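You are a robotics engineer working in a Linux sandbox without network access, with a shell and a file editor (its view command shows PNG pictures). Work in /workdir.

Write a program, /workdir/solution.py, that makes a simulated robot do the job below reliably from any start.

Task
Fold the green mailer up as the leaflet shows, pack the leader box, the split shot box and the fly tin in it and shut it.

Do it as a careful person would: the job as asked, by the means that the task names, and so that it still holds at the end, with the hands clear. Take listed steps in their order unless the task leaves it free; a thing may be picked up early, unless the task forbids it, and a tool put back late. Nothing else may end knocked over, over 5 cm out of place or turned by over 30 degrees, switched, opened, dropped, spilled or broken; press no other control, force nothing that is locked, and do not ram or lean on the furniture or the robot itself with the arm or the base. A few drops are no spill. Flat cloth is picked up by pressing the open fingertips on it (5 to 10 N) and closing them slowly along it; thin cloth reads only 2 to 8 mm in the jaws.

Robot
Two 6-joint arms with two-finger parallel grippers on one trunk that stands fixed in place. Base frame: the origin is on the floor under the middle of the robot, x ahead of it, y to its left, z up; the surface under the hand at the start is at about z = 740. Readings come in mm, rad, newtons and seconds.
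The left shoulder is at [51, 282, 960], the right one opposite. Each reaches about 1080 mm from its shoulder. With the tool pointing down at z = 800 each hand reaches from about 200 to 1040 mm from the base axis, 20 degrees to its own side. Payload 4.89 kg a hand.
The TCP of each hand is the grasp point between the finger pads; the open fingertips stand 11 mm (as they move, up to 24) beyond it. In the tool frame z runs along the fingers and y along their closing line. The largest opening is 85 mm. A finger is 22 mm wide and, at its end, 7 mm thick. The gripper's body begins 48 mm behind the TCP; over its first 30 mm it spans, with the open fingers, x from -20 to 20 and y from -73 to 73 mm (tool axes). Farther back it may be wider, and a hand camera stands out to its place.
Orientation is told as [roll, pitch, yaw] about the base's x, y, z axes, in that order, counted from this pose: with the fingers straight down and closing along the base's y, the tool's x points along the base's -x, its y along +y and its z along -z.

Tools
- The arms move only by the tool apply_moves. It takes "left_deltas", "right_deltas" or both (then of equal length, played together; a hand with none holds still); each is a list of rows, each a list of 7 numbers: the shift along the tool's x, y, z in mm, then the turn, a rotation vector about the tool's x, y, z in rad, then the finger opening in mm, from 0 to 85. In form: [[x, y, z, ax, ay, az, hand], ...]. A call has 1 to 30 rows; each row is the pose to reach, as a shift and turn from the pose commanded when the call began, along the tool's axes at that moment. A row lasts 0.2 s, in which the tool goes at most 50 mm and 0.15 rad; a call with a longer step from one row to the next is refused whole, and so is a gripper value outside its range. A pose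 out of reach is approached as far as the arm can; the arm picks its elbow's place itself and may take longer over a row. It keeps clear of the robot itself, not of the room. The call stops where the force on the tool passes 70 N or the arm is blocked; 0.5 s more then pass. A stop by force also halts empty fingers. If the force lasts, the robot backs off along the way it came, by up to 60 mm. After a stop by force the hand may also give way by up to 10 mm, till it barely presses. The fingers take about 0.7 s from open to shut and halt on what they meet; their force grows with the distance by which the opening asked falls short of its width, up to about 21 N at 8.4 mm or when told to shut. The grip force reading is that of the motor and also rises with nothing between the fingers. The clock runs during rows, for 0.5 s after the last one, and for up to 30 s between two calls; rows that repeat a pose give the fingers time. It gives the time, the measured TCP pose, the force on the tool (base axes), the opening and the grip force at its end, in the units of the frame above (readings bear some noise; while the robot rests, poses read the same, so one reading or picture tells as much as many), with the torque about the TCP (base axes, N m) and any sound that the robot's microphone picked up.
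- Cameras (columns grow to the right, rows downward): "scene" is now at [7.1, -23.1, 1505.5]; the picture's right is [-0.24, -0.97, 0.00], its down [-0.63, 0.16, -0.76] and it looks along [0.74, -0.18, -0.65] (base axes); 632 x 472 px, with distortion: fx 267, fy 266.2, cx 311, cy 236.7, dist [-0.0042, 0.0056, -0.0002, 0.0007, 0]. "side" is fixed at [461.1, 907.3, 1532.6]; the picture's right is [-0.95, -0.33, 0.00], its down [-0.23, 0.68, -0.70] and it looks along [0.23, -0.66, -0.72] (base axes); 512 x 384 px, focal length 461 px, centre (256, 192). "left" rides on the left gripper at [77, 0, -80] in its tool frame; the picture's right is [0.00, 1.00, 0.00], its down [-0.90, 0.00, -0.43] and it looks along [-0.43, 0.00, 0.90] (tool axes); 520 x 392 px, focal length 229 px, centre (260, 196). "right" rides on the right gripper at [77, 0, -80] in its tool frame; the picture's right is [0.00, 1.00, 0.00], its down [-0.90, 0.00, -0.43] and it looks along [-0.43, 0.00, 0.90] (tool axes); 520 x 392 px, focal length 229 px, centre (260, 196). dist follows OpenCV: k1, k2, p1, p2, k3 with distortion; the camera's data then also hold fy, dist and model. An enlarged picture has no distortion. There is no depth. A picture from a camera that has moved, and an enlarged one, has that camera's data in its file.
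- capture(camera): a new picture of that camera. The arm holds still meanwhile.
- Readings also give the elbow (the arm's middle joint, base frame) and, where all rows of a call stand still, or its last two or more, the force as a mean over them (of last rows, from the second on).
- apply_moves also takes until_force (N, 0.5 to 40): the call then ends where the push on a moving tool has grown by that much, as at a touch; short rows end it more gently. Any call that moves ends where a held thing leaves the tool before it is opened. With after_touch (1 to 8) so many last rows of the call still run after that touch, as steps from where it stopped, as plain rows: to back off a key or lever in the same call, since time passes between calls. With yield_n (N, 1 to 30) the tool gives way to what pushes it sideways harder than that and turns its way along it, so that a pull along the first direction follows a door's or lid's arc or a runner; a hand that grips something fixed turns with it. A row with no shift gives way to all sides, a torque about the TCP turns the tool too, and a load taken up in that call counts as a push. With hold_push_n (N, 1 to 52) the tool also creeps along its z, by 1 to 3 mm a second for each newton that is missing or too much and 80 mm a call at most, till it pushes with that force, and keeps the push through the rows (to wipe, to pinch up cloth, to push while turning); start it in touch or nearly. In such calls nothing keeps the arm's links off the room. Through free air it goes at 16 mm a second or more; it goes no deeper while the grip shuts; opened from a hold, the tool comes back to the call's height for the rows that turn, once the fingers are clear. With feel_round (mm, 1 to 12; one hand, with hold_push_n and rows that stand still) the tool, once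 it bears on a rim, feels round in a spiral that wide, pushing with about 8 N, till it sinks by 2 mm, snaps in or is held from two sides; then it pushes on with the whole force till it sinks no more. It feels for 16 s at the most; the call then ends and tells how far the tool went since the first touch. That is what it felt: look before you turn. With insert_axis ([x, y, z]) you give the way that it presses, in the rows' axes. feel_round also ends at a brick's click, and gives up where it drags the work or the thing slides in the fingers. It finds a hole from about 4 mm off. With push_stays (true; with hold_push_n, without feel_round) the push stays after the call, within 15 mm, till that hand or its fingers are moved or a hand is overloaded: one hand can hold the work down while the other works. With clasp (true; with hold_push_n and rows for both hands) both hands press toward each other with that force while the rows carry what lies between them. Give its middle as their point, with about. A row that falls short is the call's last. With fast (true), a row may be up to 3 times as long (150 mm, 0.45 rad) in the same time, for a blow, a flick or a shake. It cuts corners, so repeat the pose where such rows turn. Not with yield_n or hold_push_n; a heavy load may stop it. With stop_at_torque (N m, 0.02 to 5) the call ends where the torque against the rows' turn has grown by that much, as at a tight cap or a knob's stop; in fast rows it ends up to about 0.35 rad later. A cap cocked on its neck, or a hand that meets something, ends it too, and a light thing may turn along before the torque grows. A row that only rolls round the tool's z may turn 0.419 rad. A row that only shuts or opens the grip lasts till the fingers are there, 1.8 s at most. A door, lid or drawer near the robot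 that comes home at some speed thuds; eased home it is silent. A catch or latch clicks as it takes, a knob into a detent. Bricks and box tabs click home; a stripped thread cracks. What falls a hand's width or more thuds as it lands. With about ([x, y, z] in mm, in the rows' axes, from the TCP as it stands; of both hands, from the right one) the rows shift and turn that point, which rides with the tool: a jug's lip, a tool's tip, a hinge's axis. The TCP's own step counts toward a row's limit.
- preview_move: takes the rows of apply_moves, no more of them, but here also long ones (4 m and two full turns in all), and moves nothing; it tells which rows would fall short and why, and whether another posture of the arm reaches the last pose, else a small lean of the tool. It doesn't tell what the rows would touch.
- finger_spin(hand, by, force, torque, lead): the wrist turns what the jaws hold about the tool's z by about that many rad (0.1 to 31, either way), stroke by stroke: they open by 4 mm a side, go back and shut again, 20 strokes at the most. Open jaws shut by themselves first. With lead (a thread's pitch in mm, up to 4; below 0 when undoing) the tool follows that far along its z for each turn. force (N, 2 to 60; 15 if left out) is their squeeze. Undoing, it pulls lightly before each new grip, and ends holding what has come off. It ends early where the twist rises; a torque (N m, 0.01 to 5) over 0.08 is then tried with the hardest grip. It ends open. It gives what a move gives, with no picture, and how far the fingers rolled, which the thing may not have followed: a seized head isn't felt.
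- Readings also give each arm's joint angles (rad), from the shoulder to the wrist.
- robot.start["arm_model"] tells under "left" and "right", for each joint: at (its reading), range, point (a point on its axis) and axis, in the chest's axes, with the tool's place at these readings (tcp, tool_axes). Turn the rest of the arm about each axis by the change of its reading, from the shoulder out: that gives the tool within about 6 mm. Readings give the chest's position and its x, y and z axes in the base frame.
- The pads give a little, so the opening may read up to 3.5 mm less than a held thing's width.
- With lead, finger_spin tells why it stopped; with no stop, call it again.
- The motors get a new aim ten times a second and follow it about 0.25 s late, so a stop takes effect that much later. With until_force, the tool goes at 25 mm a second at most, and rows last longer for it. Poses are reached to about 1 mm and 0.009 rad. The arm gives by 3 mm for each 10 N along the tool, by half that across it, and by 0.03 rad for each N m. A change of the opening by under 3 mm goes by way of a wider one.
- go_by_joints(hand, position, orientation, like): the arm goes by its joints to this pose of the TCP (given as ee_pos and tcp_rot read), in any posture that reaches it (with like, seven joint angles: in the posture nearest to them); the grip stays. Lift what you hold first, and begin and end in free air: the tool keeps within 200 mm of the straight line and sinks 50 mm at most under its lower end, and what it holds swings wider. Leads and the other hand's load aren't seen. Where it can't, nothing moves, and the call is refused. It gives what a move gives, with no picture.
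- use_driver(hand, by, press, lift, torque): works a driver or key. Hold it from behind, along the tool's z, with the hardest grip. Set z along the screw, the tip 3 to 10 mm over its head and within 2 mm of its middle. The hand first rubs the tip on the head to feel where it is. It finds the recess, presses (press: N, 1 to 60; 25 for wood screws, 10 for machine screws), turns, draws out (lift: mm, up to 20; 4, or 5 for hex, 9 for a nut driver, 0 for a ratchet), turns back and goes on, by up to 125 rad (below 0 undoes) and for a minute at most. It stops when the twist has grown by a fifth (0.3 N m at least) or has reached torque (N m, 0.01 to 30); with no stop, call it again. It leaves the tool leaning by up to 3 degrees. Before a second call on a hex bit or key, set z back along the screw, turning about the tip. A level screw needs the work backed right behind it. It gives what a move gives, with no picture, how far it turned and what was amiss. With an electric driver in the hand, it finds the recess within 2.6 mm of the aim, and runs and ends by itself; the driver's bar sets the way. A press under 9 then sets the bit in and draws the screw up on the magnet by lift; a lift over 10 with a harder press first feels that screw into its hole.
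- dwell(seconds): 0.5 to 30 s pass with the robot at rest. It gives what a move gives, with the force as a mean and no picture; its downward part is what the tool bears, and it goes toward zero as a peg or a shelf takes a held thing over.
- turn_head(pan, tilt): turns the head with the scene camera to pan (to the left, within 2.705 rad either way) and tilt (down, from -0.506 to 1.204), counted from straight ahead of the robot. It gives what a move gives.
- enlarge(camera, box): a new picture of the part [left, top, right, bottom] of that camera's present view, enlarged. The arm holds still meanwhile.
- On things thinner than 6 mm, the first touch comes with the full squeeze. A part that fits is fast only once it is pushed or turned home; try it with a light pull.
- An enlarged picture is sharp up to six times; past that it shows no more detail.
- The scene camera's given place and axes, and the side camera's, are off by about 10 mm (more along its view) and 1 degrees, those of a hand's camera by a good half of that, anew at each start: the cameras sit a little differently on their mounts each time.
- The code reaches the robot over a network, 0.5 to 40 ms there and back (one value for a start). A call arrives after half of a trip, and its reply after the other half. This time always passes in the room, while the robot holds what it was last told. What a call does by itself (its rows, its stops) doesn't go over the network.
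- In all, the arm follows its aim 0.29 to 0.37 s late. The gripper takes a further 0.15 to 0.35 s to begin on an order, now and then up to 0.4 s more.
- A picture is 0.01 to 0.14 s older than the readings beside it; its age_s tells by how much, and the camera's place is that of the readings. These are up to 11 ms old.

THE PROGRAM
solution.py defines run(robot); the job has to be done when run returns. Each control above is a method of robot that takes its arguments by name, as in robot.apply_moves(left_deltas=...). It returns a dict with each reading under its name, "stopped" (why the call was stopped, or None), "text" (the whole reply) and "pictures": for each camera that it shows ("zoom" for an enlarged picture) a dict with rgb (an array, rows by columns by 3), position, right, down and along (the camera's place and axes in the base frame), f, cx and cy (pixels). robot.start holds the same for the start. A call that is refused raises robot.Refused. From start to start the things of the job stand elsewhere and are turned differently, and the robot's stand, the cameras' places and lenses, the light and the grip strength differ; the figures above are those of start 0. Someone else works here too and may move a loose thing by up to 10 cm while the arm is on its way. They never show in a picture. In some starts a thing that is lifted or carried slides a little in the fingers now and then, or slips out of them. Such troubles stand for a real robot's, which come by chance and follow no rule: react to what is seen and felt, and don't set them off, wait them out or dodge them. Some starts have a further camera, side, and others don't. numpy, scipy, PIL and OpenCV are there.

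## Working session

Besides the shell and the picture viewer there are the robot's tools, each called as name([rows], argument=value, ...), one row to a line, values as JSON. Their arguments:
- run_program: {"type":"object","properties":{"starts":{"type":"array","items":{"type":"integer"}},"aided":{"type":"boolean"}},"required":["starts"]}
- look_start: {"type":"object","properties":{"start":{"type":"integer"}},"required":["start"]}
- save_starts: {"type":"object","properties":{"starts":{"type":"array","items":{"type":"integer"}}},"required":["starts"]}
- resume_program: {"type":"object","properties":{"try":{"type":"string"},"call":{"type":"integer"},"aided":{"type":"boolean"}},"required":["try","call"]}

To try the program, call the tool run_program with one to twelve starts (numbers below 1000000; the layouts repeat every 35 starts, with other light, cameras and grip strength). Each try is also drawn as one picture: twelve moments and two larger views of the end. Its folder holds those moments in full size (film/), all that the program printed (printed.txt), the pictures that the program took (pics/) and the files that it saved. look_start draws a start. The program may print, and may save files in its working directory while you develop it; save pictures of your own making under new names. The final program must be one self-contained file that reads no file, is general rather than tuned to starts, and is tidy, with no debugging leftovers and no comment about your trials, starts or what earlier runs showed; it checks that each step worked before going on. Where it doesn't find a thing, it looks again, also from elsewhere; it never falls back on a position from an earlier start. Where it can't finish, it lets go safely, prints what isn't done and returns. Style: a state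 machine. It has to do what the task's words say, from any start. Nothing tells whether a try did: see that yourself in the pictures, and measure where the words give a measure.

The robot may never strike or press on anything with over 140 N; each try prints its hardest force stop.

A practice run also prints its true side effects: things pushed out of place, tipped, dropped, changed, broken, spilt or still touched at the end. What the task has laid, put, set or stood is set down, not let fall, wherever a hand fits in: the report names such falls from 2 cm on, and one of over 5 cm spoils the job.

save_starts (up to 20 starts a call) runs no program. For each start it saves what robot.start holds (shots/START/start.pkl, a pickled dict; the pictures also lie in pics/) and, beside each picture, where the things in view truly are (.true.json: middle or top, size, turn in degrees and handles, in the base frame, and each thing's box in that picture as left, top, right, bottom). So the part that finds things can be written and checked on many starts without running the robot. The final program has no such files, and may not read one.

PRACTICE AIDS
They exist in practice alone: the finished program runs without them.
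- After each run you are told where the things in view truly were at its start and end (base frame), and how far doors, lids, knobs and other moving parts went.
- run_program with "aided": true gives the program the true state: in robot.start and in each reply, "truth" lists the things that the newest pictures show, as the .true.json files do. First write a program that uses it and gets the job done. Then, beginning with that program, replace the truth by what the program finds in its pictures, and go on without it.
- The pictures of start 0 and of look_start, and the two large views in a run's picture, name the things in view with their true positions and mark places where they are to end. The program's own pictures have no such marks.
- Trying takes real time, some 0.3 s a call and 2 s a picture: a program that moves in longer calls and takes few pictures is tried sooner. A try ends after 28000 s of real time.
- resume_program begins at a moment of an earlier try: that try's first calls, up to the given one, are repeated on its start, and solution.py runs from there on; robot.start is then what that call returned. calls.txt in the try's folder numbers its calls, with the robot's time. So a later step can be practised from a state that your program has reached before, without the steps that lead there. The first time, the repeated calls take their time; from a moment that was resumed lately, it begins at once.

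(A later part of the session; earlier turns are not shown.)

```bash
cd /workdir && cat dev/p1_core.py
```

```text
"""Folds the green mailer, packs three things in it and shuts it.

The mailer's frame has its origin on the table under the middle of the base panel,
u to the mailer's right, v toward its lid and z up. Lengths are mm, angles degrees.
"""
import re
from collections import Counter, namedtuple
from contextlib import suppress
from itertools import chain, cycle

import cv2
import numpy as np
from scipy.spatial.transform import Rotation

X, Y, Z = np.eye(3)
HANDS = ("left", "right")
HAND = {-1: "left", 1: "right"}
SIDE = {"left": -1, "right": 1}
TOOL_DOWN = np.diag([-1.0, 1.0, -1.0])
TABLE_Z = 740.0


class Failure(Exception):
    """A step that cannot be brought off."""


# ---------------------------------------------------------------- geometry

def vec(*values):
    return np.array(values, float)


def unit(a):
    a = np.asarray(a, float)
    return a / np.linalg.norm(a)


def cos_sin(degrees):
    return np.cos(np.radians(degrees)), np.sin(np.radians(degrees))


def turn(axis, degrees):
    return cv2.Rodrigues(unit(axis) * np.radians(degrees))[0]


def frame(rotation=np.eye(3), origin=(0, 0, 0)):
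    f = np.eye(4)
    f[:3, :3], f[:3, 3] = rotation, origin
    return f


def carry(f, points):
    return np.asarray(points, float) @ f[:3, :3].T + f[:3, 3]


def table_frame(x, y, yaw):
    return frame(turn(Z, yaw), (x, y, TABLE_Z))


def wrapped(degrees, period=360):
    return (degrees + period / 2) % period - period / 2


def lack(value, wanted):
    return np.maximum(0, wanted - value)


def widened(points, margin):
    return np.vstack([np.reshape(points, (-1, 3)) + (i * margin, j * margin, 0) for i in (-1, 1) for j in (-1, 1)])


def steps(start, end, size):
    """Evenly spaced values after start, up to and with end."""
    return np.linspace(start, end, max(1, int(np.ceil(abs(end - start) / size))) + 1)[1:]


# ---------------------------------------------------------------- the mailer

CARD = 3.0
Panel = namedtuple("Panel", "parent hinge outward length outline")


def build_panels():
    """The blank as it lies flat: each panel's crease, reach from it and outline."""
    def whole(half):
        return half + [(-u, v) for u, v in half[::-1]]

    def flip(points, su, sv):
        return [(su * u, sv * v) for u, v in points]

    wall = [(94.8, 51.6), (94.8, 114.0)]
    notch = [(10.7, 114.0), (9.2, 108.7), (5.3, 104.8), (1.0, 103.5)]
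    ear = [(94.8, 54.6), (137, 55.3), (141, 59.3), (141, 96), (116.4, 110.6), (94.8, 112)]
    wing = [(87.1, 117.4), (99, 119.7), (112, 125.8), (129, 140.6), (141, 159), (141, 188), (87.1, 207.5)]
    flap = [(82.5, 214), (82.5, 248), (80.8, 256.5), (76, 264), (68.5, 268.8), (60, 270.5)]
    table = {"base": (None, (0, 0), (0, 1), 0, whole([(98.2, -51.6), (98.2, 51.6)])),
             "front wall": ("base", (0, -51.6), (0, -1), 62.4, flip(whole(wall + notch), 1, -1)),
             "back wall": ("base", (0, 51.6), (0, 1), 62.8, whole(wall)),
             "lid": ("back wall", (0, 114.4), (0, 1), 99.6, whole([(87.1, 114.4), (87.1, 214)])),
             "tuck flap": ("lid", (0, 214), (0, 1), 56.5, whole(flap))}
    for s, side in HAND.items():
        out = (s, 0)
        for name, parent, u0, u1, v0, v1 in (("outer wall", "base", 98.2, 161.2, 52.7, 52.7),
                                             ("wall top", side + " outer wall", 161.2, 168.1, 48.3, 48),
                                             ("inner wall", side + " wall top", 168.1, 228.7, 48, 45.6)):
            outline = flip([(u0, -v0), (u1, -v1), (u1, v1), (u0, v0)], s, 1)
            table[f"{side} {name}"] = (parent, (s * u0, 0), out, u1 - u0, outline)
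        table[side + " front ear"] = ("front wall", (s * 94.8, -78), out, 46.2, flip(ear, s, -1))
        table[side + " back ear"] = ("back wall", (s * 94.8, 78), out, 46.2, flip(ear, s, 1))
        table[side + " lid wing"] = ("lid", (s * 87.1, 173), out, 53.9, flip(wing, s, 1))
    return {name: Panel(parent, vec(*hinge, CARD / 2), vec(*out, 0), length, np.array(outline, float))
            for name, (parent, hinge, out, length, outline) in table.items()}


PANELS = build_panels()

# Size, then how each thing is laid down: its middle, the side of the finger held higher, its height in the fingers.
Thing = namedtuple("Thing", "length width height berth high_side grip")
THINGS = {"leader box": Thing(75, 52, 17, (49.5, 3), 1, 3),
          "fly tin": Thing(52, 52, 18, (-51.5, 19), -1, 3),
          "split shot box": Thing(60, 40, 17, (1.5, -9), 1, 5.5)}


def panel_frames(angles):
    """For each panel, the frame that takes its flat points to where they are when folded so."""
    frames = {"base": np.eye(4)}
    for name, panel in PANELS.items():
        if panel.parent:
            rotation = turn(np.cross(panel.outward, Z), angles.get(name, 0.0))
            frames[name] = frames[panel.parent] @ frame(rotation, panel.hinge - rotation @ panel.hinge)
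    return frames


# ---------------------------------------------------------------- the hands

Pose = namedtuple("Pose", "tip axes gap")
Load = namedtuple("Load", "hand name taken_from")
PAD_HALF_WIDTH, PAD_THICKNESS = 11.0, 7.0


def tip_length(gap):
    return np.interp(gap, [0, 20, 40, 60, 72, 85], [23.8, 24.1, 22.3, 18.8, 15.5, 10.8])


def aim(wrist, camera):
    """Tool axes with the wrist in one direction from the tips and the camera toward another."""
    z = -unit(wrist)
    x = unit(vec(*camera) - z * (z @ vec(*camera)))
    return np.column_stack([x, np.cross(z, x), z])


def tip_corners(axes, gap=0.0):
    """The outer corners of the fingertips, from the middle between them."""
    return np.array([axes @ (i * PAD_HALF_WIDTH, j * (gap / 2 + PAD_THICKNESS), 0)
                     for i in (-1, 1) for j in (-1, 1)])


def reach_toward(axes, direction, gap=0.0):
    return (tip_corners(axes, gap) @ direction).max()


def finger_points(gap):
    """Points along the fingers' edges, in tool axes from the middle between the tips."""
    pad = [(11, 0, 37), (11, 0, 0), (11, 7, 0), (11, 7, 37), (19, 7, 42), (19, 7, 60)]
    back = [(7, 7, 3), (7, 13, 14), (7, 13, 35), (13, 23, 44), (13, 32, 51)]
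    edge = np.vstack([np.linspace(a, b, 16) for line in (pad, back) for a, b in zip(line, line[1:])])
    return np.vstack([(edge + gap / 2 * Y) * (i, j, -1) for i in (-1, 1) for j in (-1, 1)])


def within(outline, points):
    """Which of the points lie inside the outline."""
    a, b = outline, np.roll(outline, -1, axis=0)
    x, y = points[:, :1], points[:, 1:2]
    crosses = (a[:, 1] > y) != (b[:, 1] > y)
    beyond = ((b[:, 0] - a[:, 0]) * (y - a[:, 1]) > (x - a[:, 0]) * (b[:, 1] - a[:, 1])) == (b[:, 1] > a[:, 1])
    return (crosses & beyond).sum(axis=1) % 2 == 1


def touching(angles, name, spot, axes, gap=0.0):
    """The pose in which the fingers just touch a panel's outer face, the tips at a spot of the blank."""
    f = panel_frames(angles)[name]
    local = f[:3, :3].T @ axes
    corners = tip_corners(local, gap)
    weights = np.exp(corners[:, 2] / 2)
    tip = vec(*spot, 0) - weights @ corners / weights.sum()
    points = tip + finger_points(gap) @ local.T
    tip[2] -= points[within(PANELS[name].outline, points), 2].max()
    return Pose(carry(f, tip), axes, gap)


def placed(f, pose):
    return Pose(carry(f, pose.tip), f[:3, :3] @ pose.axes, pose.gap)


def shifted(pose, by=(0, 0, 0), gap=None):
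    return Pose(pose.tip + vec(*by), pose.axes, pose.gap if gap is None else gap)


def pressing(pose, force):
    """Where to aim so that the springy arm, held up at this pose, exerts that force."""
    along = pose.axes[:, 2]
    return shifted(pose, 0.23 * vec(*force) + 0.25 * along * (along @ vec(*force)))


class Hands:
    """Moves the fingertips along poses given in the base frame."""
    ROWS, SPIN = 30, 0.14

    def __init__(self, robot):
        self.robot, self.reading = robot, robot.start
        self.clicks = 0
        self.aimed = {}
        self.load = None
        for hand in HANDS:
            self.adopt(hand, min(self.gap(hand), 85.0))

    def gap(self, hand):
        return self.reading[hand + "_finger_gap"]

    def force(self, hand):
        return vec(*self.reading[hand + "_ft_force"])

    def tool(self, hand):
        axes = Rotation.from_euler("xyz", self.reading[hand + "_tcp_rot"]).as_matrix() @ TOOL_DOWN
        return frame(axes, self.reading[hand + "_ee_pos"])

    def measured(self, hand, gap=None):
        gap = self.gap(hand) if gap is None else gap
        return placed(self.tool(hand), Pose(tip_length(gap) * Z, np.eye(3), gap))

    def adopt(self, hand, gap):
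        self.aimed[hand] = self.measured(hand, gap)

    def lost_load(self):
        return self.load is not None and abs(self.gap(self.load.hand) + 1 - THINGS[self.load.name].width) > 5

    def note(self, reading):
        self.reading = reading
        self.clicks += "click" in reading["text"]

    def wait(self, seconds):
        self.note(self.robot.dwell(seconds=seconds))

    def move(self, paths, step=45.0, **limits):
        """Plays one list of poses for each hand given, in step. Tells whether they ran through."""
        rows, hiccups = self.interpolate(paths, step), 0
        while any(rows.values()):
            batch = {hand: poses[:self.ROWS] for hand, poses in rows.items()}
            deltas = {hand + "_deltas": [self.delta(self.aimed[hand], pose) for pose in poses]
                      for hand, poses in batch.items()}
            self.note(self.robot.apply_moves(**deltas, **limits))
            stop = self.reading["stopped"] or ""
            if not stop and "short by" not in self.reading["text"]:
                self.aimed.update({hand: poses[-1] for hand, poses in batch.items()})
                rows = {hand: poses[self.ROWS:] for hand, poses in rows.items()}
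                continue
            # A stop makes both hands go slack where they are, also one that was holding the work down.
            number = re.search(r"row (\d+)", stop)
            reached = int(number.group(1)) if number else self.ROWS
            rows = {hand: rows[hand][min(len(rows[hand]), reached) - 1:] if hand in rows else [self.aimed[hand]]
                    for hand in (HANDS if stop else rows)}
            for hand, poses in rows.items():
                self.adopt(hand, poses[0].gap)
            jolt = "passed its limit" in stop and not any(hand + " hand" in stop for hand in paths)
            hiccups += 3 if jolt else 1
            if not (jolt or "held thing" in stop) or self.lost_load() or hiccups > 6:
                return False
            rows = self.interpolate(rows, step)
        return True

    def interpolate(self, paths, step):
        rows = {hand: [self.aimed[hand]] for hand in paths}
        for i in range(max(map(len, paths.values()))):
            legs = {}
            for hand, path in paths.items():
                a, b = rows[hand][-1], path[min(i, len(path) - 1)]
                legs[hand] = a, b, Rotation.from_matrix(a.axes.T @ b.axes).as_rotvec()
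            count = max(max(np.linalg.norm(self.delta(a, b)[:3]) / step, np.linalg.norm(twist) / self.SPIN, 1)
                        for a, b, twist in legs.values())
            for hand, (a, b, twist) in legs.items():
                rows[hand] += [Pose(a.tip + t * (b.tip - a.tip)
                                    + (1 - t) * (tip_length(b.gap) - tip_length(a.gap)) * a.axes[:, 2],
                                    a.axes @ cv2.Rodrigues(twist * t)[0], b.gap) for t in steps(0, 1, 1.0001 / count)]
        return {hand: poses[1:] for hand, poses in rows.items()}

    @staticmethod
    def delta(start, end):
        a, b = (pose.tip - tip_length(pose.gap) * pose.axes[:, 2] for pose in (start, end))
        twist = Rotation.from_matrix(start.axes.T @ end.axes).as_rotvec()
        return [float(value) for value in (*start.axes.T @ (b - a), *twist, end.gap)]
```

```bash
cd /workdir && cat dev/p2_eyes.py
```

```text
# ---------------------------------------------------------------- pictures

CAMERAS = ("scene", "left", "right")

# About how far a camera may sit from its given pose: along its own three axes, then about them.
MOUNT_PLAY = {"scene": (10, 10, 25, 1, 1, 1), **dict.fromkeys(HANDS, (6, 6, 6, 0.7, 0.7, 0.7))}


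def sample(image, pixels):
    pixels = np.asarray(pixels, np.float32)
    return cv2.remap(image, pixels[..., 0], pixels[..., 1], cv2.INTER_LINEAR, borderMode=cv2.BORDER_REPLICATE)


def best_match(candidates):
    return max(candidates, key=lambda candidate: candidate[1])


def camera_frame(picture):
    return frame(np.column_stack([picture[key] for key in ("right", "down", "along")]), picture["position"])


def pinhole(pose, f, centre, points):
    local = carry(np.linalg.inv(pose), points)
    return centre + f * local[..., :2] / np.maximum(local[..., 2:], 1)


def tint(rgb):
    """Red and blue against green, as logarithms: much the same in light and in shade."""
    rgb = cv2.GaussianBlur(rgb.astype(np.float32), (0, 0), 0.7) + 4
    return np.log(rgb[..., [0, 2]] / rgb[..., 1:2])


def wood_tint(tints):
    """The table's tint, from samples among which many may be of the green card."""
    return np.median(tints[tints[:, 0] > np.percentile(tints[:, 0], 80) - 0.25], axis=0)


class View:
    """A picture, with its colours told relative to that of the table."""

    def __init__(self, camera, picture, wood, mounts):
        self.camera, self.mounts = camera, mounts
        self.given = camera_frame(picture)
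        self.f, self.centre = picture["f"], vec(picture["cx"], picture["cy"]) - 0.5
        self.size = vec(*picture["rgb"].shape[1::-1])
        self.levels = np.log(np.float32(picture["rgb"]) + 30)
        self.light = np.log(picture["rgb"].mean(axis=2, dtype=np.float32) + 4)
        self.tint = tint(picture["rgb"]) - np.float32(wood)
        self.green = np.clip(self.tint @ np.float32([-2.2, -1.2]), 0, 1)

    @property
    def pose(self):
        return self.given @ self.mounts[self.camera]

    def project(self, points):
        return pinhole(self.pose, self.f, self.centre, points)

    def shows(self, pixels, margin=0):
        return ((pixels >= margin) & (pixels <= self.size - 1 - margin)).all(axis=-1)


class Eyes:
    """Takes enlarged pictures and keeps what is learnt about the cameras."""

    def __init__(self, robot, hands):
        self.robot, self.hands = robot, hands
        self.lenses = dict(robot.start["pictures"])
        self.seats = {hand: np.linalg.inv(hands.tool(hand)) @ camera_frame(self.lenses[hand]) for hand in HANDS}
        self.mounts = {camera: np.eye(4) for camera in CAMERAS}
        self.wood = {}

    def turn_head(self, pan, tilt):
        self.hands.note(self.robot.turn_head(pan=pan, tilt=tilt))
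        self.lenses["scene"] = self.robot.capture(camera="scene")["pictures"]["scene"]

    def view(self, camera, points):
        """A view that just takes in the points."""
        lens = self.lenses[camera]
        pose = self.hands.tool(camera) @ self.seats[camera] if camera in HANDS else camera_frame(lens)
        pixels = pinhole(pose @ self.mounts[camera], lens["f"], vec(lens["cx"], lens["cy"]), points)
        size = vec(*lens["rgb"].shape[1::-1])
        low = np.clip(pixels.min(axis=0), 0, size - 40)
        high = np.clip(pixels.max(axis=0), low + 40, size)
        picture = self.robot.enlarge(camera=camera, box=[int(value) for value in (*low, *high)])["pictures"]["zoom"]
        if camera not in self.wood:
            plain = View(camera, picture, (0, 0), self.mounts)
            pixels = Chart((600, -500), (1000, 300), 10).pixels(plain).reshape(-1, 2)
            self.wood[camera] = wood_tint(sample(plain.tint, pixels[None, plain.shows(pixels)])[0])
        return View(camera, picture, self.wood[camera], self.mounts)


class Chart:
    """A grid on the table; its rows run along x and its columns along y."""

    def __init__(self, low, high, cell):
        self.low, self.cell = vec(*low), cell
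        self.x, self.y = np.meshgrid(*(np.arange(a, b, cell) for a, b in zip(low, high)), indexing="ij")

    def points(self, height=0.0):
        return np.dstack([self.x, self.y, np.full(self.x.shape, TABLE_Z + height)])

    def pixels(self, view, height=0.0):
        return view.project(self.points(height))

    def cells(self, points):
        return ((np.asarray(points)[..., :2] - self.low) / self.cell)[..., ::-1]

    def cover(self, polygons):
        return filled(self.x.shape, [self.cells(polygon) for polygon in polygons])

    def distance(self, mask):
        return self.cell * cv2.distanceTransform(np.uint8(~mask), cv2.DIST_L2, 5)

    def away_from(self, point):
        return np.hypot(self.x - point[0], self.y - point[1])


TABLE = Chart((300, -860), (1200, 700), 4.0)


def filled(shape, polygons):
    mask = np.zeros(shape, np.uint8)
    for polygon in polygons:
        cv2.fillPoly(mask, [np.int32(np.clip(polygon, -1e4, 1e4) * 16)], 1, shift=4)
    return mask > 0


def patches(mask, least):
    """The connected patches of a mask with at least so many cells, the largest first."""
    count, labels, stats, _ = cv2.connectedComponentsWithStats(np.uint8(mask))
    areas = stats[:, cv2.CC_STAT_AREA]
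    return [labels == i for i in sorted(range(1, count), key=lambda i: -areas[i]) if areas[i] >= least]


def find_table(view):
    """The x of the table's near edge and the y of its right end."""
    light = cv2.blur(sample(view.light, TABLE.pixels(view)), (2, 2))
    x, y = TABLE.x[:, 0], TABLE.y[0]
    rise = np.median((np.roll(light, -2, 0) - np.roll(light, 2, 0))[:, abs(y) < 450], axis=1)
    edge = x[np.argmax(np.convolve(rise, np.ones(4), "same") * (x > 330) * (x < 750))]
    rise = np.median((np.roll(light, -2, 1) - np.roll(light, 2, 1))[x > edge + 100], axis=0)
    return edge, y[np.argmax(np.convolve(rise, np.ones(4), "same") * (y > -830) * (y < -450))]


def find_clutter(view):
    """Where the table is hidden by something, going by its colour and by dark marks."""
    pixels = TABLE.pixels(view)
    light = sample(view.light, pixels)
    marked = cv2.morphologyEx(light, cv2.MORPH_BLACKHAT, np.ones((7, 7), np.uint8)) > 0.22
    return marked | (np.linalg.norm(sample(view.tint, pixels) - np.float32([0.01, -0.05]), axis=2) > 0.21)


# ---------------------------------------------------------------- seeing the mailer

def build_rim():
    """Points round every panel: its number, the point, the way out and whether the card is cut there."""
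    rows = []
    for number, panel in enumerate(PANELS.values()):
        for a, b in zip(panel.outline, np.roll(panel.outline, -1, axis=0)):
            count = int(np.linalg.norm(b - a) / 7.5)
            out = unit((b - a)[::-1] * (1, -1))
            if within(panel.outline, ((a + b) / 2 + out / 2)[None])[0]:
                out = -out
            rows += [(number, *(a + (b - a) * (i + 0.5) / count), CARD / 2, *out, 0) for i in range(count)]
    rows = np.array(rows)
    joined = np.any([within(panel.outline, rows[:, 1:3] + rows[:, 4:6]) for panel in PANELS.values()], axis=0)
    return rows[:, 0].astype(int), rows[:, 1:4], rows[:, 4:7], ~joined


RIM_PANEL, RIM_POINT, RIM_OUT, RIM_CUT = build_rim()


class Mailer:
    """Where the mailer lies and how far each of its creases is folded."""

    def __init__(self, x, y, yaw, angles):
        self.x, self.y, self.yaw = x, y, yaw
        self.angles = {name: angles.get(name, 0.0) for name in PANELS if name != "base"}
        self.place = table_frame(x, y, yaw)
        self.frames = self.place @ np.array(list(panel_frames(angles).values()))

    def bent(self, changes):
        return Mailer(self.x, self.y, self.yaw, {**self.angles, **changes})

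    def moved(self, dx, dy, dyaw):
        return Mailer(self.x + dx, self.y + dy, self.yaw + dyaw, self.angles)

    def outlines(self):
        return [carry(f, np.insert(panel.outline, 2, CARD / 2, axis=1))
                for f, panel in zip(self.frames, PANELS.values())]

    def rim(self, which, points):
        frames = self.frames[RIM_PANEL[which]]
        return np.einsum("nij,nj->ni", frames[:, :3, :3], points) + frames[:, :3, 3]

    def depth(self, eye, points):
        """How far behind each point the ray from the eye first meets the card."""
        distance = np.linalg.norm(points - eye, axis=1)
        first = np.full(len(points), np.inf)
        for inverse, panel in zip(np.linalg.inv(self.frames), PANELS.values()):
            start, ray = carry(inverse, eye), (points - eye) @ inverse[:3, :3].T
            t = (CARD / 2 - start[2]) / (ray[:, 2] + 1e-9)
            hit = (t > 0) & within(panel.outline, start + t[:, None] * ray)
            first[hit] = np.minimum(first, (t - 1) * distance)[hit]
        return first

    def edges(self, view):
        """The rim points at which green should be seen to end, their pixels and a millimetre outward in pixels."""
        eye, every = view.pose[:3, 3], np.arange(len(RIM_POINT))
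        rotations = self.frames[RIM_PANEL, :3, :3]
        sight = np.einsum("nij,ni->nj", rotations, eye - self.rim(every, RIM_POINT))
        distance = np.linalg.norm(sight, axis=1, keepdims=True)
        sight /= distance
        face = np.sign(sight[:, 2:])
        facing = (sight * RIM_OUT).sum(axis=1, keepdims=True)
        across = RIM_OUT * abs(sight[:, 2:]) - face * facing * Z
        across /= np.linalg.norm(across, axis=1, keepdims=True) + 1e-9
        flat = RIM_POINT + face * CARD / 2 * Z
        points, beyond = self.rim(every, flat), self.rim(every, flat + 4.5 * across)
        pixels = view.project(points)
        seen = ((self.depth(eye, self.rim(every, flat - 2 * across)) > -1)
                & (abs(sight[:, 2]) > 0.12) & view.shows(pixels, 8))
        behind = self.depth(eye, beyond)
        seen &= np.isinf(behind) | (RIM_CUT & (facing[:, 0] > 0.4) & (behind > -5))
        return every[seen], flat[seen], pixels[seen], (view.project(beyond) - pixels)[seen] / 4.5


def edge_search(view, pixels, outward, reach):
    """How far outward from each pixel the green ends, and how clearly."""
    offsets = np.arange(-reach - 1.5, reach + 1.51, 0.25)
    green = sample(view.green, pixels[:, None] + offsets[:, None] * outward[:, None])
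    drop, offsets = green[:, :-12] - green[:, 12:], offsets[6:-6]
    best = np.argmax(cv2.blur(drop, (7, 1)) * (1 - 0.5 * (offsets / reach) ** 2), axis=1)
    return offsets[best], drop[np.arange(len(best)), best]


def support(mailer, views):
    """For every edge point that should be seen, whether it is."""
    found = [[False]]
    for view in views:
        which, _, pixels, outward = mailer.edges(view)
        if len(which):
            found.append(edge_search(view, pixels, outward, 1.5)[1] > 0.3)
    return np.concatenate(found)


def fit_edges(mailer, views, reaches, creases=(), cameras=()):
    """Fits the mailer's place, the named creases and the named cameras' mounts to the edges in the views."""
    mounts = views[0].mounts
    first = dict(mounts)
    spread = np.concatenate([(1, 30, 30, 10), np.full(len(creases), 6), *(MOUNT_PLAY[camera] for camera in cameras)])

    def apply(change):
        for camera, six in zip(cameras, change[4 + len(creases):].reshape(-1, 6)):
            mounts[camera] = first[camera] @ frame(cv2.Rodrigues(np.radians(six[3:]))[0], six[:3])
        angles = {name: mailer.angles[name] + by for name, by in zip(creases, change[4:])}
        return Mailer(mailer.x + change[1], mailer.y + change[2], mailer.yaw + change[3], {**mailer.angles, **angles})

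    def misses(change):
        model = apply(change)
        return np.concatenate([((view.project(model.rim(which, flat)) - found) * across).sum(axis=1) + change[0]
                               for view, which, flat, found, across in matches])

    change = np.zeros(len(spread))
    for reach in reaches:
        model, matches = apply(change), []
        for view in views:
            which, flat, pixels, outward = model.edges(view)
            if len(which):
                offset, clarity = edge_search(view, pixels, outward, reach)
                along = view.project(model.rim(which, flat + np.cross(RIM_OUT[which], Z))) - pixels
                across = along[:, ::-1] * (1, -1)
                across /= (across * outward).sum(axis=1, keepdims=True)
                clear = clarity > 0.3
                matches.append((view, which[clear], flat[clear],
                                (pixels + offset[:, None] * outward)[clear], across[clear]))
        if not matches:
            break
        miss = misses(change)
        slopes = np.column_stack([(misses(change + 0.05 * one) - miss) / 0.05 for one in np.eye(len(change))])
        step = np.zeros(len(change))
        for scale in np.geomspace(reach, max(0.8, reach / 5), 4):
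            weighted = slopes.T * 0.3 / (1 + ((miss + slopes @ step) / scale) ** 2) ** 2
            step = -np.linalg.solve(weighted @ slopes + np.diag(spread ** -2.0), weighted @ miss + change / spread ** 2)
        change = change + step
    return apply(change)


def silhouette(mailer, view, shrink=3):
    return filled(view.green[::shrink, ::shrink].shape,
                  [view.project(outline) / shrink for outline in mailer.outlines()])


def overlap(a, b):
    return (a & b).sum() / max(1, (a | b).sum())


def likeness(mailer, views):
    """How well the mailer's edges and its silhouette match the views."""
    cover = np.mean([overlap(silhouette(mailer, view), view.green[::3, ::3] > 0.5) for view in views])
    return cover + (support(mailer, views) - 0.5).sum() / 500


def follow(guesses, views, creases):
    """The first guess, fitted; or a clearly better match from another guess or with the named creases less folded."""
    def refit(mailer):
        return fit_edges(fit_edges(mailer, views, (12, 8)), views, (8, 5, 3, 2), list(mailer.angles))

    def best(mailers):
        return max(mailers, key=lambda mailer: likeness(mailer, views))

    fits = list(map(refit, guesses))
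    expected = fits[0]
    for name in creases:
        shortfalls = steps(max(guess.angles[name] for guess in guesses), -15, 7)
        fits = [refit(best([fit] + [fit.bent({name: angle}) for angle in shortfalls])) for fit in fits]
    return best(fits) if likeness(best(fits), views) > likeness(expected, views) + 0.055 else expected


def locate_mailer(view, angles, yaws=range(-270, 90, 6)):
    """Searches the whole view for a mailer folded so. Gives it and how well it matches."""
    def on_table(mask):
        moments = cv2.moments(np.uint8(mask))
        ray = view.pose[:3, :3] @ vec(*(vec(moments["m10"], moments["m01"]) / moments["m00"] - view.centre), view.f)
        return (view.pose[:3, 3] + ray * (TABLE_Z - view.pose[2, 3]) / ray[2])[:2]

    best = None, 0.0
    green = cv2.morphologyEx(np.uint8(cv2.blur(view.green, (3, 3)) > 0.55), cv2.MORPH_OPEN, np.ones((3, 3), np.uint8))
    for patch in patches(green, 400)[:3]:
        middle = on_table(patch)
        for yaw in yaws:
            mailer = Mailer(*middle, yaw, angles)
            for _ in range(5):
                shape = silhouette(mailer, view, 1)
                if shape.any():
                    best = best_match([best, (mailer, overlap(shape, patch))])
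                    mailer = mailer.moved(*(middle - on_table(shape)), 0)
    return best


# ---------------------------------------------------------------- seeing the things

def thing_outline(name, lying):
    thing = THINGS[name]
    ring = np.column_stack(cos_sin(np.arange(0, 360, 15)))
    if thing.length > thing.width:
        ring /= abs(ring).max(axis=1, keepdims=True)
    return carry(lying, np.insert(ring * (thing.length / 2, thing.width / 2), 2, thing.height, axis=1))


def thing_colour(view, name):
    red, blue = view.tint[..., 0], view.tint[..., 1]
    if name == "leader box":
        return (red > 0.15) & (red + 0.3 * blue > 0.11)
    if name == "split shot box":
        return (blue > 0.44) & (red < -0.24)
    return (red < -0.09) & (blue > 0.11) & (blue < 0.4) & (red > -0.35)


def grain(image):
    """The squared slope of an image as complex numbers, alike for a rise and a fall across the same line."""
    along_x, along_y = np.gradient(np.atleast_3d(cv2.GaussianBlur(np.float32(image), (0, 0), 1.0)), axis=(0, 1))
    return ((along_x + 1j * along_y) ** 2).sum(axis=2)


def find_thing(view, name, chart, floor=0.0):
    """The frame of a thing on the chart and how well the outline and the colour of its top match there."""
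    def matching(image, stencil):
        return cv2.filter2D(np.float32(image), -1, np.float32(stencil), borderType=cv2.BORDER_CONSTANT)

    thing = THINGS[name]
    pixels = chart.pixels(view, floor + thing.height)
    edges = grain(sample(view.levels, pixels))
    edges *= view.shows(pixels) / (abs(edges) + 0.0012)
    colour = sample(np.float32(thing_colour(view, name)), pixels) * view.shows(pixels)
    reach = chart.cell * (55 // chart.cell)
    patch, best = Chart((-reach, -reach), (reach + 0.1, reach + 0.1), chart.cell), (None, 0.0)
    for yaw in range(0, 180, 2 if thing.length > thing.width else 180):
        c, s = cos_sin(yaw)
        u, v = c * patch.x + s * patch.y, c * patch.y - s * patch.x
        inward = (np.minimum(thing.length / 2 - abs(u), thing.width / 2 - abs(v)) if thing.length > thing.width
                  else thing.width / 2 - np.hypot(u, v))
        top = np.clip(inward / chart.cell + 0.5, 0, 1)
        outline = grain(top)
        outline /= abs(outline).sum()
        match = (matching(edges.real, outline.real) + matching(edges.imag, outline.imag)
                 + 0.5 * matching(colour, top / top.sum() - (1 - top) / (1 - top).sum()))
        cell = np.argmax(match)
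        if match.flat[cell] > best[1]:
            best = table_frame(chart.x.flat[cell], chart.y.flat[cell], yaw), match.flat[cell]
    return best
```

```bash
cd /workdir && cat dev/p3_bench.py; sed -n 1,330p dev/p4_job.py
```

```text
# ---------------------------------------------------------------- room on the table

SHOULDERS = {"left": vec(60, 420), "right": vec(60, -420)}
REACH = 890.0
BLANK_MIDDLE = vec(0, 40, 0)
WORK_HALF_WIDTH = 280.0
SQUARE = -90.0

# Inner corners of the blank's outline, each with the outward directions of its two edges; opposite ones cage it.
Nook = namedtuple("Nook", "corner normals")
CAGES = [(Nook(vec(-s * 141, -52.7), np.array([(-s, 0), (0, -1)])),
          Nook(vec(s * u, v), np.array([(s, 0), (s * du, dv)])))[::order]
         for s in (-1, 1) for order in (-1, 1) for u, v, du, dv in ((141, 52.7, 0, 1), (87.1, 207.5, 0.34, 0.94))]


def nearer_hand(point):
    return "left" if point[1] > 0 else "right"


def roll_of(pose):
    """How far a hand is turned from having its camera toward the robot."""
    return np.degrees(np.arctan2(-pose.axes[1, 0], -pose.axes[0, 0]))


def hand_balls(pose):
    """Middles and radii of balls that together enclose a hand."""
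    half = pose.gap / 2
    balls = np.array([(0, half + 1, 8, 10), (0, half + 3, 28, 12), (0, half + 18, 55, 18), (0, 50, 88, 25),
                      (0, 0, 110, 45), (0, 0, 170, 45), (0, 0, 230, 55), (80, 0, 125, 30), (-40, 0, 125, 25)])
    balls = np.vstack([balls * (1, side, -1, 1) for side in (-1, 1)])
    return pose.tip + balls[:, :3] @ pose.axes.T, balls[:, 3]


def station_of(mailer):
    """The x and y of the blank's middle, and its yaw."""
    return vec(*carry(mailer.place, BLANK_MIDDLE)[:2], SQUARE + wrapped(mailer.yaw - SQUARE))


def travel_of(change):
    """About how far the blank's rim goes between two stations."""
    return np.linalg.norm(change * (1, 1, 4))


def blank_points(stations, points):
    """Points of the flat blank at each station."""
    c, s = cos_sin(stations[:, 2:])
    u, v = (np.reshape(points, (-1, 3)) - BLANK_MIDDLE).T[:2]
    return stations[:, None, :2] + np.dstack([c * u - s * v, s * u + c * v])


def nook_tips(stations, nook, play):
    """Where shut upright fingertips stand in a nook at each station."""
    c, s = cos_sin(stations[:, 2:])
    u, v = nook.normals.T
    normals = np.dstack([c * u - s * v, s * u + c * v])
    offsets = np.linalg.solve(normals, abs(normals) @ [[PAD_HALF_WIDTH], [PAD_THICKNESS]] + play)
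    return blank_points(stations, (*nook.corner, 0))[:, 0] + offsets[..., 0]


class Bench:
    """The table as surveyed: its near edge, its right end and the room left by what is not part of the job."""

    def __init__(self, view, mailer, things):
        self.edge, self.end = find_table(view)
        top = (TABLE.x > self.edge + 20) & (TABLE.y > self.end + 20)
        top &= TABLE.distance(TABLE.cover(mailer.outlines())) > 10
        top &= TABLE.distance(TABLE.cover([thing_outline(*thing) for thing in things.items()])) > 35
        self.room = TABLE.distance(np.any([TABLE.y < self.end] + patches(find_clutter(view) & top, 120), axis=0))

    def room_at(self, points):
        return sample(self.room, TABLE.cells(points))

    def crowding(self, stations, margin):
        return lack(self.room_at(blank_points(stations, RIM_POINT[RIM_CUT][::3])).min(axis=1), margin)

    def workplace(self):
        """The station at which to fold: square to the robot, on the table, with room for both arms."""
        grid = Chart((self.edge + 120, -150), (800, 100), 5)
        x, y = grid.x.ravel(), grid.y.ravel()
        stations = np.column_stack([x, y, np.full(len(x), SQUARE)])
        cost = (self.crowding(stations, 35) ** 2 + 0.2 * abs(x - 670) + 1.5 * lack(x, self.edge + 150)
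                + 0.3 * abs(y) + 3 * lack(y, self.end + 580))
        return stations[np.argmin(cost)]

    def slide_path(self, mailer, goal, things):
        """The stations that take the blank to a spot where it can be turned, and on to the goal."""
        def by_way_of(spot):
            corners = [start, vec(*spot, start[2]), vec(*spot, goal[2]), goal]
            return np.vstack([np.linspace(a, b, int(np.ceil(travel_of(b - a) / 20)), endpoint=False)
                              for a, b in zip(corners, corners[1:])] + [goal])

        def cost(stations):
            rim = blank_points(stations, RIM_POINT[RIM_CUT][::3])
            met = sum(np.linalg.norm(rim - lying[:2, 3], axis=2).min() < 65 for lying in things.values())
            strain = lack(np.max([self.leeway(cage, stations) for cage in CAGES], axis=0), 20)
            overhang = lack(rim[..., 0].min(), self.edge - 25)
            return (self.crowding(stations, 30) ** 2 + strain ** 2 + 2).sum() + 3 * overhang + 30 * met

        start = station_of(mailer)
        spots = Chart((self.edge + 150, -220), (765, 120), 20)
        return min(map(by_way_of, [start[:2], goal[:2], *zip(spots.x.ravel(), spots.y.ravel())]), key=cost)

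    def leeway(self, cage, stations):
        """By how much, at each station, both fingertips of a cage are within reach, on the table and uncrossed."""
        left, right = tips = [nook_tips(stations, nook, 10) for nook in cage]
        return np.min([left[:, 1] - right[:, 1] - 30, left[:, 0] - self.edge + 15, right[:, 0] - self.edge + 15]
                      + [REACH + 20 - np.linalg.norm(tip - SHOULDERS[hand], axis=1)
                         for hand, tip in zip(HANDS, tips)], axis=0)

    def stroke(self, stations):
        """The cage in which the hands can follow the stations farthest, and these stations."""
        def extent(cage):
            leeway = self.leeway(cage, stations)
            return np.cumprod(leeway > 0).sum(), leeway.min()

        cage = max(CAGES, key=extent)
        return cage, stations[:extent(cage)[0]]

    @staticmethod
    def needed_room(stations):
        """How far each spot is from the room needed to slide the blank so and to fold it at the end."""
        swept = TABLE.cover([outline for panel in PANELS.values()
                             for outline in blank_points(stations, np.insert(panel.outline, 2, 0, axis=1))])
        return np.minimum(TABLE.distance(swept) - 20,
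                          abs(TABLE.y - stations[-1, 1]) - WORK_HALF_WIDTH).astype(np.float32)

    def parking_spot(self, name, things, stations):
        """A free place near a thing that is in the way."""
        now = things[name][:2, 3]
        hand = nearer_hand(now)
        faults = [lack(self.needed_room(stations), 60), lack(self.room, 90), lack(TABLE.x, self.edge + 90),
                  lack(TABLE.y, self.end + 200), lack(REACH, TABLE.away_from(SHOULDERS[hand]))]
        faults += [lack(TABLE.away_from(lying[:2, 3]), 115) for other, lying in things.items() if other != name]
        best = np.argmin(TABLE.away_from(now) + sum(fault * (5 + fault) for fault in faults))
        return table_frame(TABLE.x.flat[best], TABLE.y.flat[best], SQUARE)

    def in_the_way(self, things, stations):
        needed = self.needed_room(stations)
        return [name for name, lying in things.items()
                if sample(needed, TABLE.cells(thing_outline(name, lying)[None])).min() < 0]

    def awkwardness(self, hand, pose, obstacles):
        """How badly a pose at the table suits: too near something, too far out, or leaning away from the robot."""
        middles, radii = hand_balls(pose)
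        gaps = np.minimum(np.linalg.norm(middles[:, None] - obstacles, axis=2).min(axis=1),
                          self.room_at(middles[None])[0])
        wrist = (pose.tip - 260 * pose.axes[:, 2])[:2]
        return (lack((gaps - radii).min(), 15) ** 2 + 3 * lack(wrist[1], self.end + 170)
                + lack(125, abs(roll_of(pose))) ** 2
                + 3 * lack(REACH, np.linalg.norm(wrist - SHOULDERS[hand]))
                + 0.5 * np.linalg.norm(wrist - SHOULDERS[hand] / 3))


# ---------------------------------------------------------------- moving and looking about the mailer

def blend(at, stations, values):
    return vec(*(np.interp(at, stations, column) for column in zip(*values)))


def standing(u, v, axes, gap, height):
    """The pose whose lowest fingertip corner is at that height."""
    return Pose(vec(u, v, height + reach_toward(axes, -Z, gap)), axes, gap)


def aside(hand):
    return Pose(vec(SIDE[hand] * 220, -50, 130), aim(Z, -Y), 0)


def lookout(hand):
    s = SIDE[hand]
    return Pose(vec(s * 180, -70, 240), aim((0.25 * s, -0.1, 1), (s, -0.45, 0)), 85)


def home(hand):
    """A pose in the base frame, clear of the table and out of the head's view."""
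    return Pose(vec(480, -SIDE[hand] * 340, 1150), TOOL_DOWN, 85)


class Worker:
    """Keeps track of the mailer and moves the hands along poses given in its frame."""

    def __init__(self, robot):
        self.hands = Hands(robot)
        self.eyes = Eyes(robot, self.hands)
        self.mailer = self.bench = None
        self.folded = {}

    @property
    def place(self):
        return self.mailer.place

    @property
    def angles(self):
        return self.mailer.angles

    def bent(self, changes):
        return {**self.angles, **changes}

    def local(self, pose):
        return placed(np.linalg.inv(self.place), pose)

    def at(self, hand):
        return self.local(self.hands.aimed[hand])

    def really_at(self, hand):
        return self.local(self.hands.measured(hand))

    def felt(self, hand):
        return self.place[:3, :3].T @ self.hands.force(hand)

    def go(self, paths, step=45.0):
        through = self.hands.move({hand: [placed(self.place, pose) for pose in path]
                                   for hand, path in paths.items()}, step)
        if self.hands.lost_load():
            raise Failure(f"the {self.hands.load.name} is not in the fingers")
        if not through:
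            raise Failure("a hand was held up on its way")

    def lower(self, hand, pose):
        """Toward a pose, till the hand or its load meets something."""
        self.hands.move({hand: [placed(self.place, pose)]}, 3, until_force=5)

    def travel(self, targets, height=100.0):
        """Up, across and down to each hand's pose, turning the way that the wrist allows."""
        paths = {}
        for hand, pose in targets.items():
            up, over = (shifted(end, lack(end.tip[2], height) * Z) for end in (self.at(hand), pose))
            paths[hand] = [up, over, pose]
            if abs(roll_of(placed(self.place, up)) - roll_of(placed(self.place, over))) > 160:
                paths[hand].insert(1, Pose((up.tip + over.tip) / 2, self.local(home(hand)).axes, pose.gap))
        self.go(paths)

    def go_home(self):
        self.hands.move({hand: [home(hand)] for hand in HANDS})

    def let_go(self):
        """Takes a load back to where it stood, eases both hands off whatever they touch and lifts them clear."""
        if self.hands.load and not self.hands.lost_load():
            with suppress(Failure):
                self.travel({self.hands.load.hand: self.hands.load.taken_from})
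        self.hands.load, paths = None, {}
        for hand in HANDS:
            gap = self.hands.gap(hand)
            now = self.hands.measured(hand, min(85, gap + 12) if gap > 1.5 else 0)
            back = shifted(now, -now.axes[:, 2] * np.clip(TABLE_Z + 240 - now.tip[2], 0, 75))
            paths[hand] = [now, now, now, back, shifted(back, lack(back.tip[2], TABLE_Z + 240) * Z)]
        self.hands.move(paths, step=15)

    def viewpoint(self, hand, target, distance, axes):
        """The pose from which a hand's camera looks straight at the target."""
        seat = self.eyes.seats[hand]
        return Pose(target - axes @ (seat[:3, 3] + distance * seat[:3, 2] - tip_length(85) * Z), axes, 85)

    def view(self, camera, margin=30):
        return self.eyes.view(camera, widened(np.vstack(self.mailer.outlines()), margin))

    def overview(self):
        self.go_home()
        return self.eyes.view("scene", Chart((400, -800), (1200, 640), 20).points().reshape(-1, 3))

    def look_around(self, margin):
        """Views of the table from one place after the other, taken with the hands' cameras."""
        for x, y in ((600, -350), (600, 350), (820, -250), (820, 250), (600, 0)):
            hand = nearer_hand((x, y))
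            self.hands.move({hand: [self.viewpoint(hand, vec(x, y, TABLE_Z), 460, TOOL_DOWN)]})
            view = self.eyes.view(hand, widened((x, y, TABLE_Z), margin))
            self.go_home()
            yield view

    def observe(self, expected):
        """Looks with all three cameras where the mailer is now, and whether the creases are folded as expected."""
        guesses = [Mailer(self.mailer.x, self.mailer.y, self.mailer.yaw, {**self.folded, **expected}), self.mailer]
        for _ in range(3):
            self.travel({hand: lookout(hand) for hand in HANDS})
            extent = widened(np.vstack([outline for guess in guesses for outline in guess.outlines()]), 30)
            views = [self.eyes.view(camera, extent) for camera in CAMERAS]
            mailer = follow(guesses, views, expected)
            if support(mailer, views).mean() > 0.62:
                self.mailer = mailer
                return views
            view = self.overview()
            found, _ = best_match(locate_mailer(view, guess.angles) for guess in guesses)
            if found:
                found = fit_edges(found, [view], (15, 8, 4))
                guesses = [found.bent(guess.angles) for guess in guesses]
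        raise Failure("the mailer cannot be made out")

    def confirm(self, expected, tolerance, besides=()):
        """Checks that a fold has taken, and notes it together with the creases that it bends by the way."""
        self.folded.update(besides)
        self.observe(expected)
        for name, angle in expected.items():
            if self.angles[name] < angle - tolerance:
                raise Failure(f"the {name} stays at {self.angles[name]:.0f} degrees")
        self.folded.update(expected)


# ---------------------------------------------------------------- folding

LID_SPRUNG_BACK = {"back wall": 91, "lid": 51, "tuck flap": 55}


def side_angles(hand, outer, top, inner):
    return {hand + " outer wall": outer, hand + " wall top": top, hand + " inner wall": inner}


def beside_edge(name, offset):
    panel = PANELS[name]
    tip = vec(*panel.hinge[:2], 8) + offset + panel.outward * (panel.length + PAD_HALF_WIDTH + 8)
    return Pose(tip, aim(Z, panel.outward), 0)


def scoop(name, offset, radius, angle, lean):
    """A fingertip under a panel that is hinged on the table, leaning away from its crease."""
    panel = PANELS[name]
    c, s = cos_sin(lean)
    axes = aim(s * panel.outward + c * Z, panel.outward)
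    c, s = cos_sin(angle)
    corner = panel.hinge + offset + panel.outward * (radius * c + CARD / 2 * s) + Z * (radius * s - CARD / 2 * c)
    tip = corner + PAD_HALF_WIDTH * axes[:, 0]
    return Pose(vec(*tip[:2], max(tip[2], 1 + reach_toward(axes, -Z))), axes, 0)


def spanning(hand, point, finger, lean, gap):
    """The jaws open along v with one fingertip, the near (1) or the far (-1), at a point."""
    c, s = cos_sin(lean)
    return Pose(point + finger * gap / 2 * vec(0, c, s), aim((0, -s, c), SIDE[hand] * X), gap)


class Folder(Worker):
    """The folds of the leaflet. Card springs back, so each is bent well past its angle and held there."""

    def bear_down(self, hand, force):
        now = self.at(hand)
        self.go({hand: [pressing(standing(*now.tip[:2], now.axes, now.gap, CARD), -force * Z)]}, step=6)

    def let_up(self, hand):
        now = self.at(hand)
        self.go({hand: [standing(*self.really_at(hand).tip[:2], now.axes, now.gap, 12)]}, step=12)

    def rub_up(self, hand, name, offset, squeeze, angle):
        """Presses a fingertip against a flat panel's edge and rubs it up along its arc."""
        panel = PANELS[name]
        outward, length, axes = panel.outward, panel.length, aim(Z, panel.outward)

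        def on_arc(a, radius):
            c, s = cos_sin(a)
            return Pose(hinge + outward * (radius * c + PAD_HALF_WIDTH) + Z * (radius * s - 1.3), axes, 0)

        hinge = panel.hinge + offset
        if carry(panel_frames(self.angles)[name], hinge + length * outward)[2] > 17:
            return
        for attempt in range(3):
            bite = 2.5
            self.go({hand: [on_arc(0, length + 8), on_arc(0, length - bite)]}, step=4)
            for _ in range(4):
                missing = squeeze + 2 * attempt - self.felt(hand) @ outward
                if missing < 2:
                    break
                bite += np.clip(missing / 2.2, 1, 5)
                self.go({hand: [on_arc(0, length - bite)] * 2}, step=3)
            error = (self.really_at(hand).tip - hinge) @ outward - PAD_HALF_WIDTH - length
            if abs(error) > 12:
                raise Failure(f"the edge of the {name} is not felt where it was seen")
            hinge, bite = hinge + error * outward, bite + error
            self.go({hand: [on_arc(a, length - bite) for a in (*steps(0, 9, 1.5), *steps(9, 30, 3.5))]})
            follows = self.felt(hand) @ outward > 2
            self.go({hand: [on_arc(a, length - np.interp(a, [30, 70], [bite, 2])) for a in steps(30, angle, 5)]})
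            self.go({hand: [on_arc(angle - 8, length + 12)]
                     + [on_arc(a, length + 16) for a in steps(angle - 8, 20, 20)]})
            if follows:
                return
        raise Failure(f"the {name} does not come up off the table")

    def raise_front_wall(self):
        name, offset = "front wall", -25 * X

        def under(a, radius=52):
            return scoop(name, offset, radius, a, np.interp(a, [10, 40], [20, 35]))

        self.travel({"left": beside_edge(name, offset), "right": standing(-10, 20, aim((0, 0.5, 1), -Y), 70, 12)})
        self.bear_down("right", 38)
        self.rub_up("left", name, offset, 14, 60)
        self.go({"left": [under(5, 80), under(8, 66), under(8, 55)] + [under(a) for a in steps(8, 152, 7)]})
        self.hands.wait(9)
        self.go({"left": [under(a) for a in steps(152, 70, 12)] + [under(60, 90)]})
        self.let_up("right")
        self.confirm({name: 86}, 12, {"left front ear": -10, "right front ear": -10})

    def raise_back_wall(self):
        """The back wall has no free edge: one of its ears is raised, pinched and used as a handle."""
        name = "right back ear"

        def on_ear(wall, ear, slant, gap, back=0.0):
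            c, s = cos_sin(slant)
            grip = Pose(vec(117, 72, CARD / 2) + back * vec(c, s, 0), aim((c, s, 0), -Y), gap)
            return placed(panel_frames({"back wall": wall, name: ear})[name], grip)

        def swung(wall, gap=0, back=0.0):
            ear = np.interp(wall, [first_wall, 90, 135, 150], [first_ear, 5, -10, -22])
            return on_ear(wall, ear, np.interp(wall, [0, 80], [15, 45]), gap, back)

        first_wall, first_ear = self.angles["back wall"], self.angles[name]
        self.travel({"left": aside("left"), "right": shifted(beside_edge(name, 0), 100 * Z)})
        self.travel({"left": standing(0, 12, aim((0, -0.4, 1), -Y), 70, 12)})
        self.bear_down("left", 35)
        if first_wall < 30:
            first_ear = 48
            self.go({"right": [beside_edge(name, 0)]})
            self.rub_up("right", name, 0, 8, 60)
            self.go({"right": [scoop(name, 0, 62, 5, 15), scoop(name, 0, 50, 8, 15)]
                     + [scoop(name, 0, 40, a, np.interp(a, [10, 40], [15, 30])) for a in steps(0, 92, 8)]
                     + [scoop(name, 0, 45, 50, 30), scoop(name, 0, 70, 45, 30)]})
        self.go({"right": [swung(first_wall, 24, 45)]})
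        self.go({"right": [swung(first_wall, 16)]}, step=10)
        self.go({"right": [swung(first_wall)] * 2})
        self.go({"right": [swung(a) for a in steps(first_wall, 85, 5)]})
        self.let_up("left")
        now = self.at("left")
        self.go({"left": [shifted(now, (0, -15, 90)), shifted(now, (-240, -60, 110))]})
        self.go({"right": [swung(a) for a in steps(85, 150, 5)]})
        self.hands.wait(9)
        self.go({"right": [swung(a) for a in steps(150, 86, 8)]})
        self.go({"right": [swung(86, 20)] * 2 + [swung(86, 20, 60)]})
        self.confirm({"back wall": 85}, 12, {"left back ear": -10, name: 5})

    def fold_ears(self, hand):
        s, other = SIDE[hand], HAND[-SIDE[hand]]
        leans = {"back": ([0, 50, 140], [(1.1 * s, 0, 1), (0.9 * s, -0.35, 1), (0.3 * s, -0.4, 1)]),
                 "front": ([0, 90, 140], [(0.3 * s, -0.45, 1), (0.52 * s, -0.1, 1), (0.45 * s, 0.05, 1)])}

        def pushing(end, a):
            name, height = f"{hand} {end} ear", np.interp(a, [20, 100, 153], [63, 75, 64])
            spot = (s * 127, height if end == "back" else -height)
            pose = touching(self.bent({name: a}), name, spot, aim(blend(a, *leans[end]), -Y))
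            return shifted(pose, lack(pose.tip[2], 7 + reach_toward(pose.axes, -Z)) * Z)

        self.travel({hand: shifted(pushing("back", -35), (s * 45, 0, 20)),
                     other: standing(-s * 175, -5, aim((0, -0.1, 1), -Y), 76, 12)})
        self.bear_down(other, 35)
        for end in ("back", "front"):
            if end == "front":
                self.travel({hand: pushing(end, -35)}, height=85)
            self.go({hand: [pushing(end, a) for a in steps(-40, 153, 8)]})
            self.hands.wait(9)
            self.go({hand: [pushing(end, a) for a in steps(153, 65, 12)]})
        self.let_up(other)
        self.confirm({hand + " back ear": 89, hand + " front ear": 91}, 18, {"front wall": 80, "back wall": 80})

    def straighten_walls(self):
        """Folding the ears leans the walls outward, where the ears' corners would be in the way of the side walls."""
        def on_front(a):
            return touching({"front wall": a}, "front wall", (-40, -104), aim((-0.2, -0.6, 1), -Y))

        def on_back(a):
            return touching({"back wall": a}, "left lid wing", (-126, 170), aim((-1.2, 0.1, 1), -Y))

        self.travel({"left": on_front(60), "right": standing(175, -5, aim((0, -0.1, 1), -Y), 76, 12)})
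        self.bear_down("right", 25)
        self.go({"left": [on_front(a) for a in steps(60, 95, 6)]})
        self.hands.wait(3)
        self.go({"left": [on_front(a) for a in steps(95, 70, 4)]})
        self.travel({"left": shifted(on_back(110), -60 * X)}, height=85)
        self.go({"left": [shifted(on_back(62), -60 * X), on_back(62)] + [on_back(a) for a in steps(62, 97, 4)]})
        self.hands.wait(3)
        self.go({"left": [on_back(a) for a in steps(97, 75, 3)] + [shifted(on_back(75), -60 * X), aside("left")]})
        self.let_up("right")
        self.confirm({"front wall": 85, "back wall": 85}, 4)

    def hold_base(self, hand, pose):
        """Takes one hand to a pose while the other holds the base down."""
        s, other = SIDE[hand], HAND[-SIDE[hand]]
        self.travel({hand: pose, other: standing(-s * 35, 2, aim((-0.08 * s, -0.1, 1), (-0.3 * s, -1, 0)), 0, 12)})
        self.bear_down(other, 30)

    def raise_side(self, hand):
        s = SIDE[hand]
        inner, outer, offset = hand + " inner wall", hand + " outer wall", -20 * Y

        def raised(wall, gap=0, back=0.0):
            grip = Pose(vec(s * (206 + back - min(wall / 12, 4.5)), 0, CARD / 2), aim((s, -0.3, 0), -Y), gap)
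```

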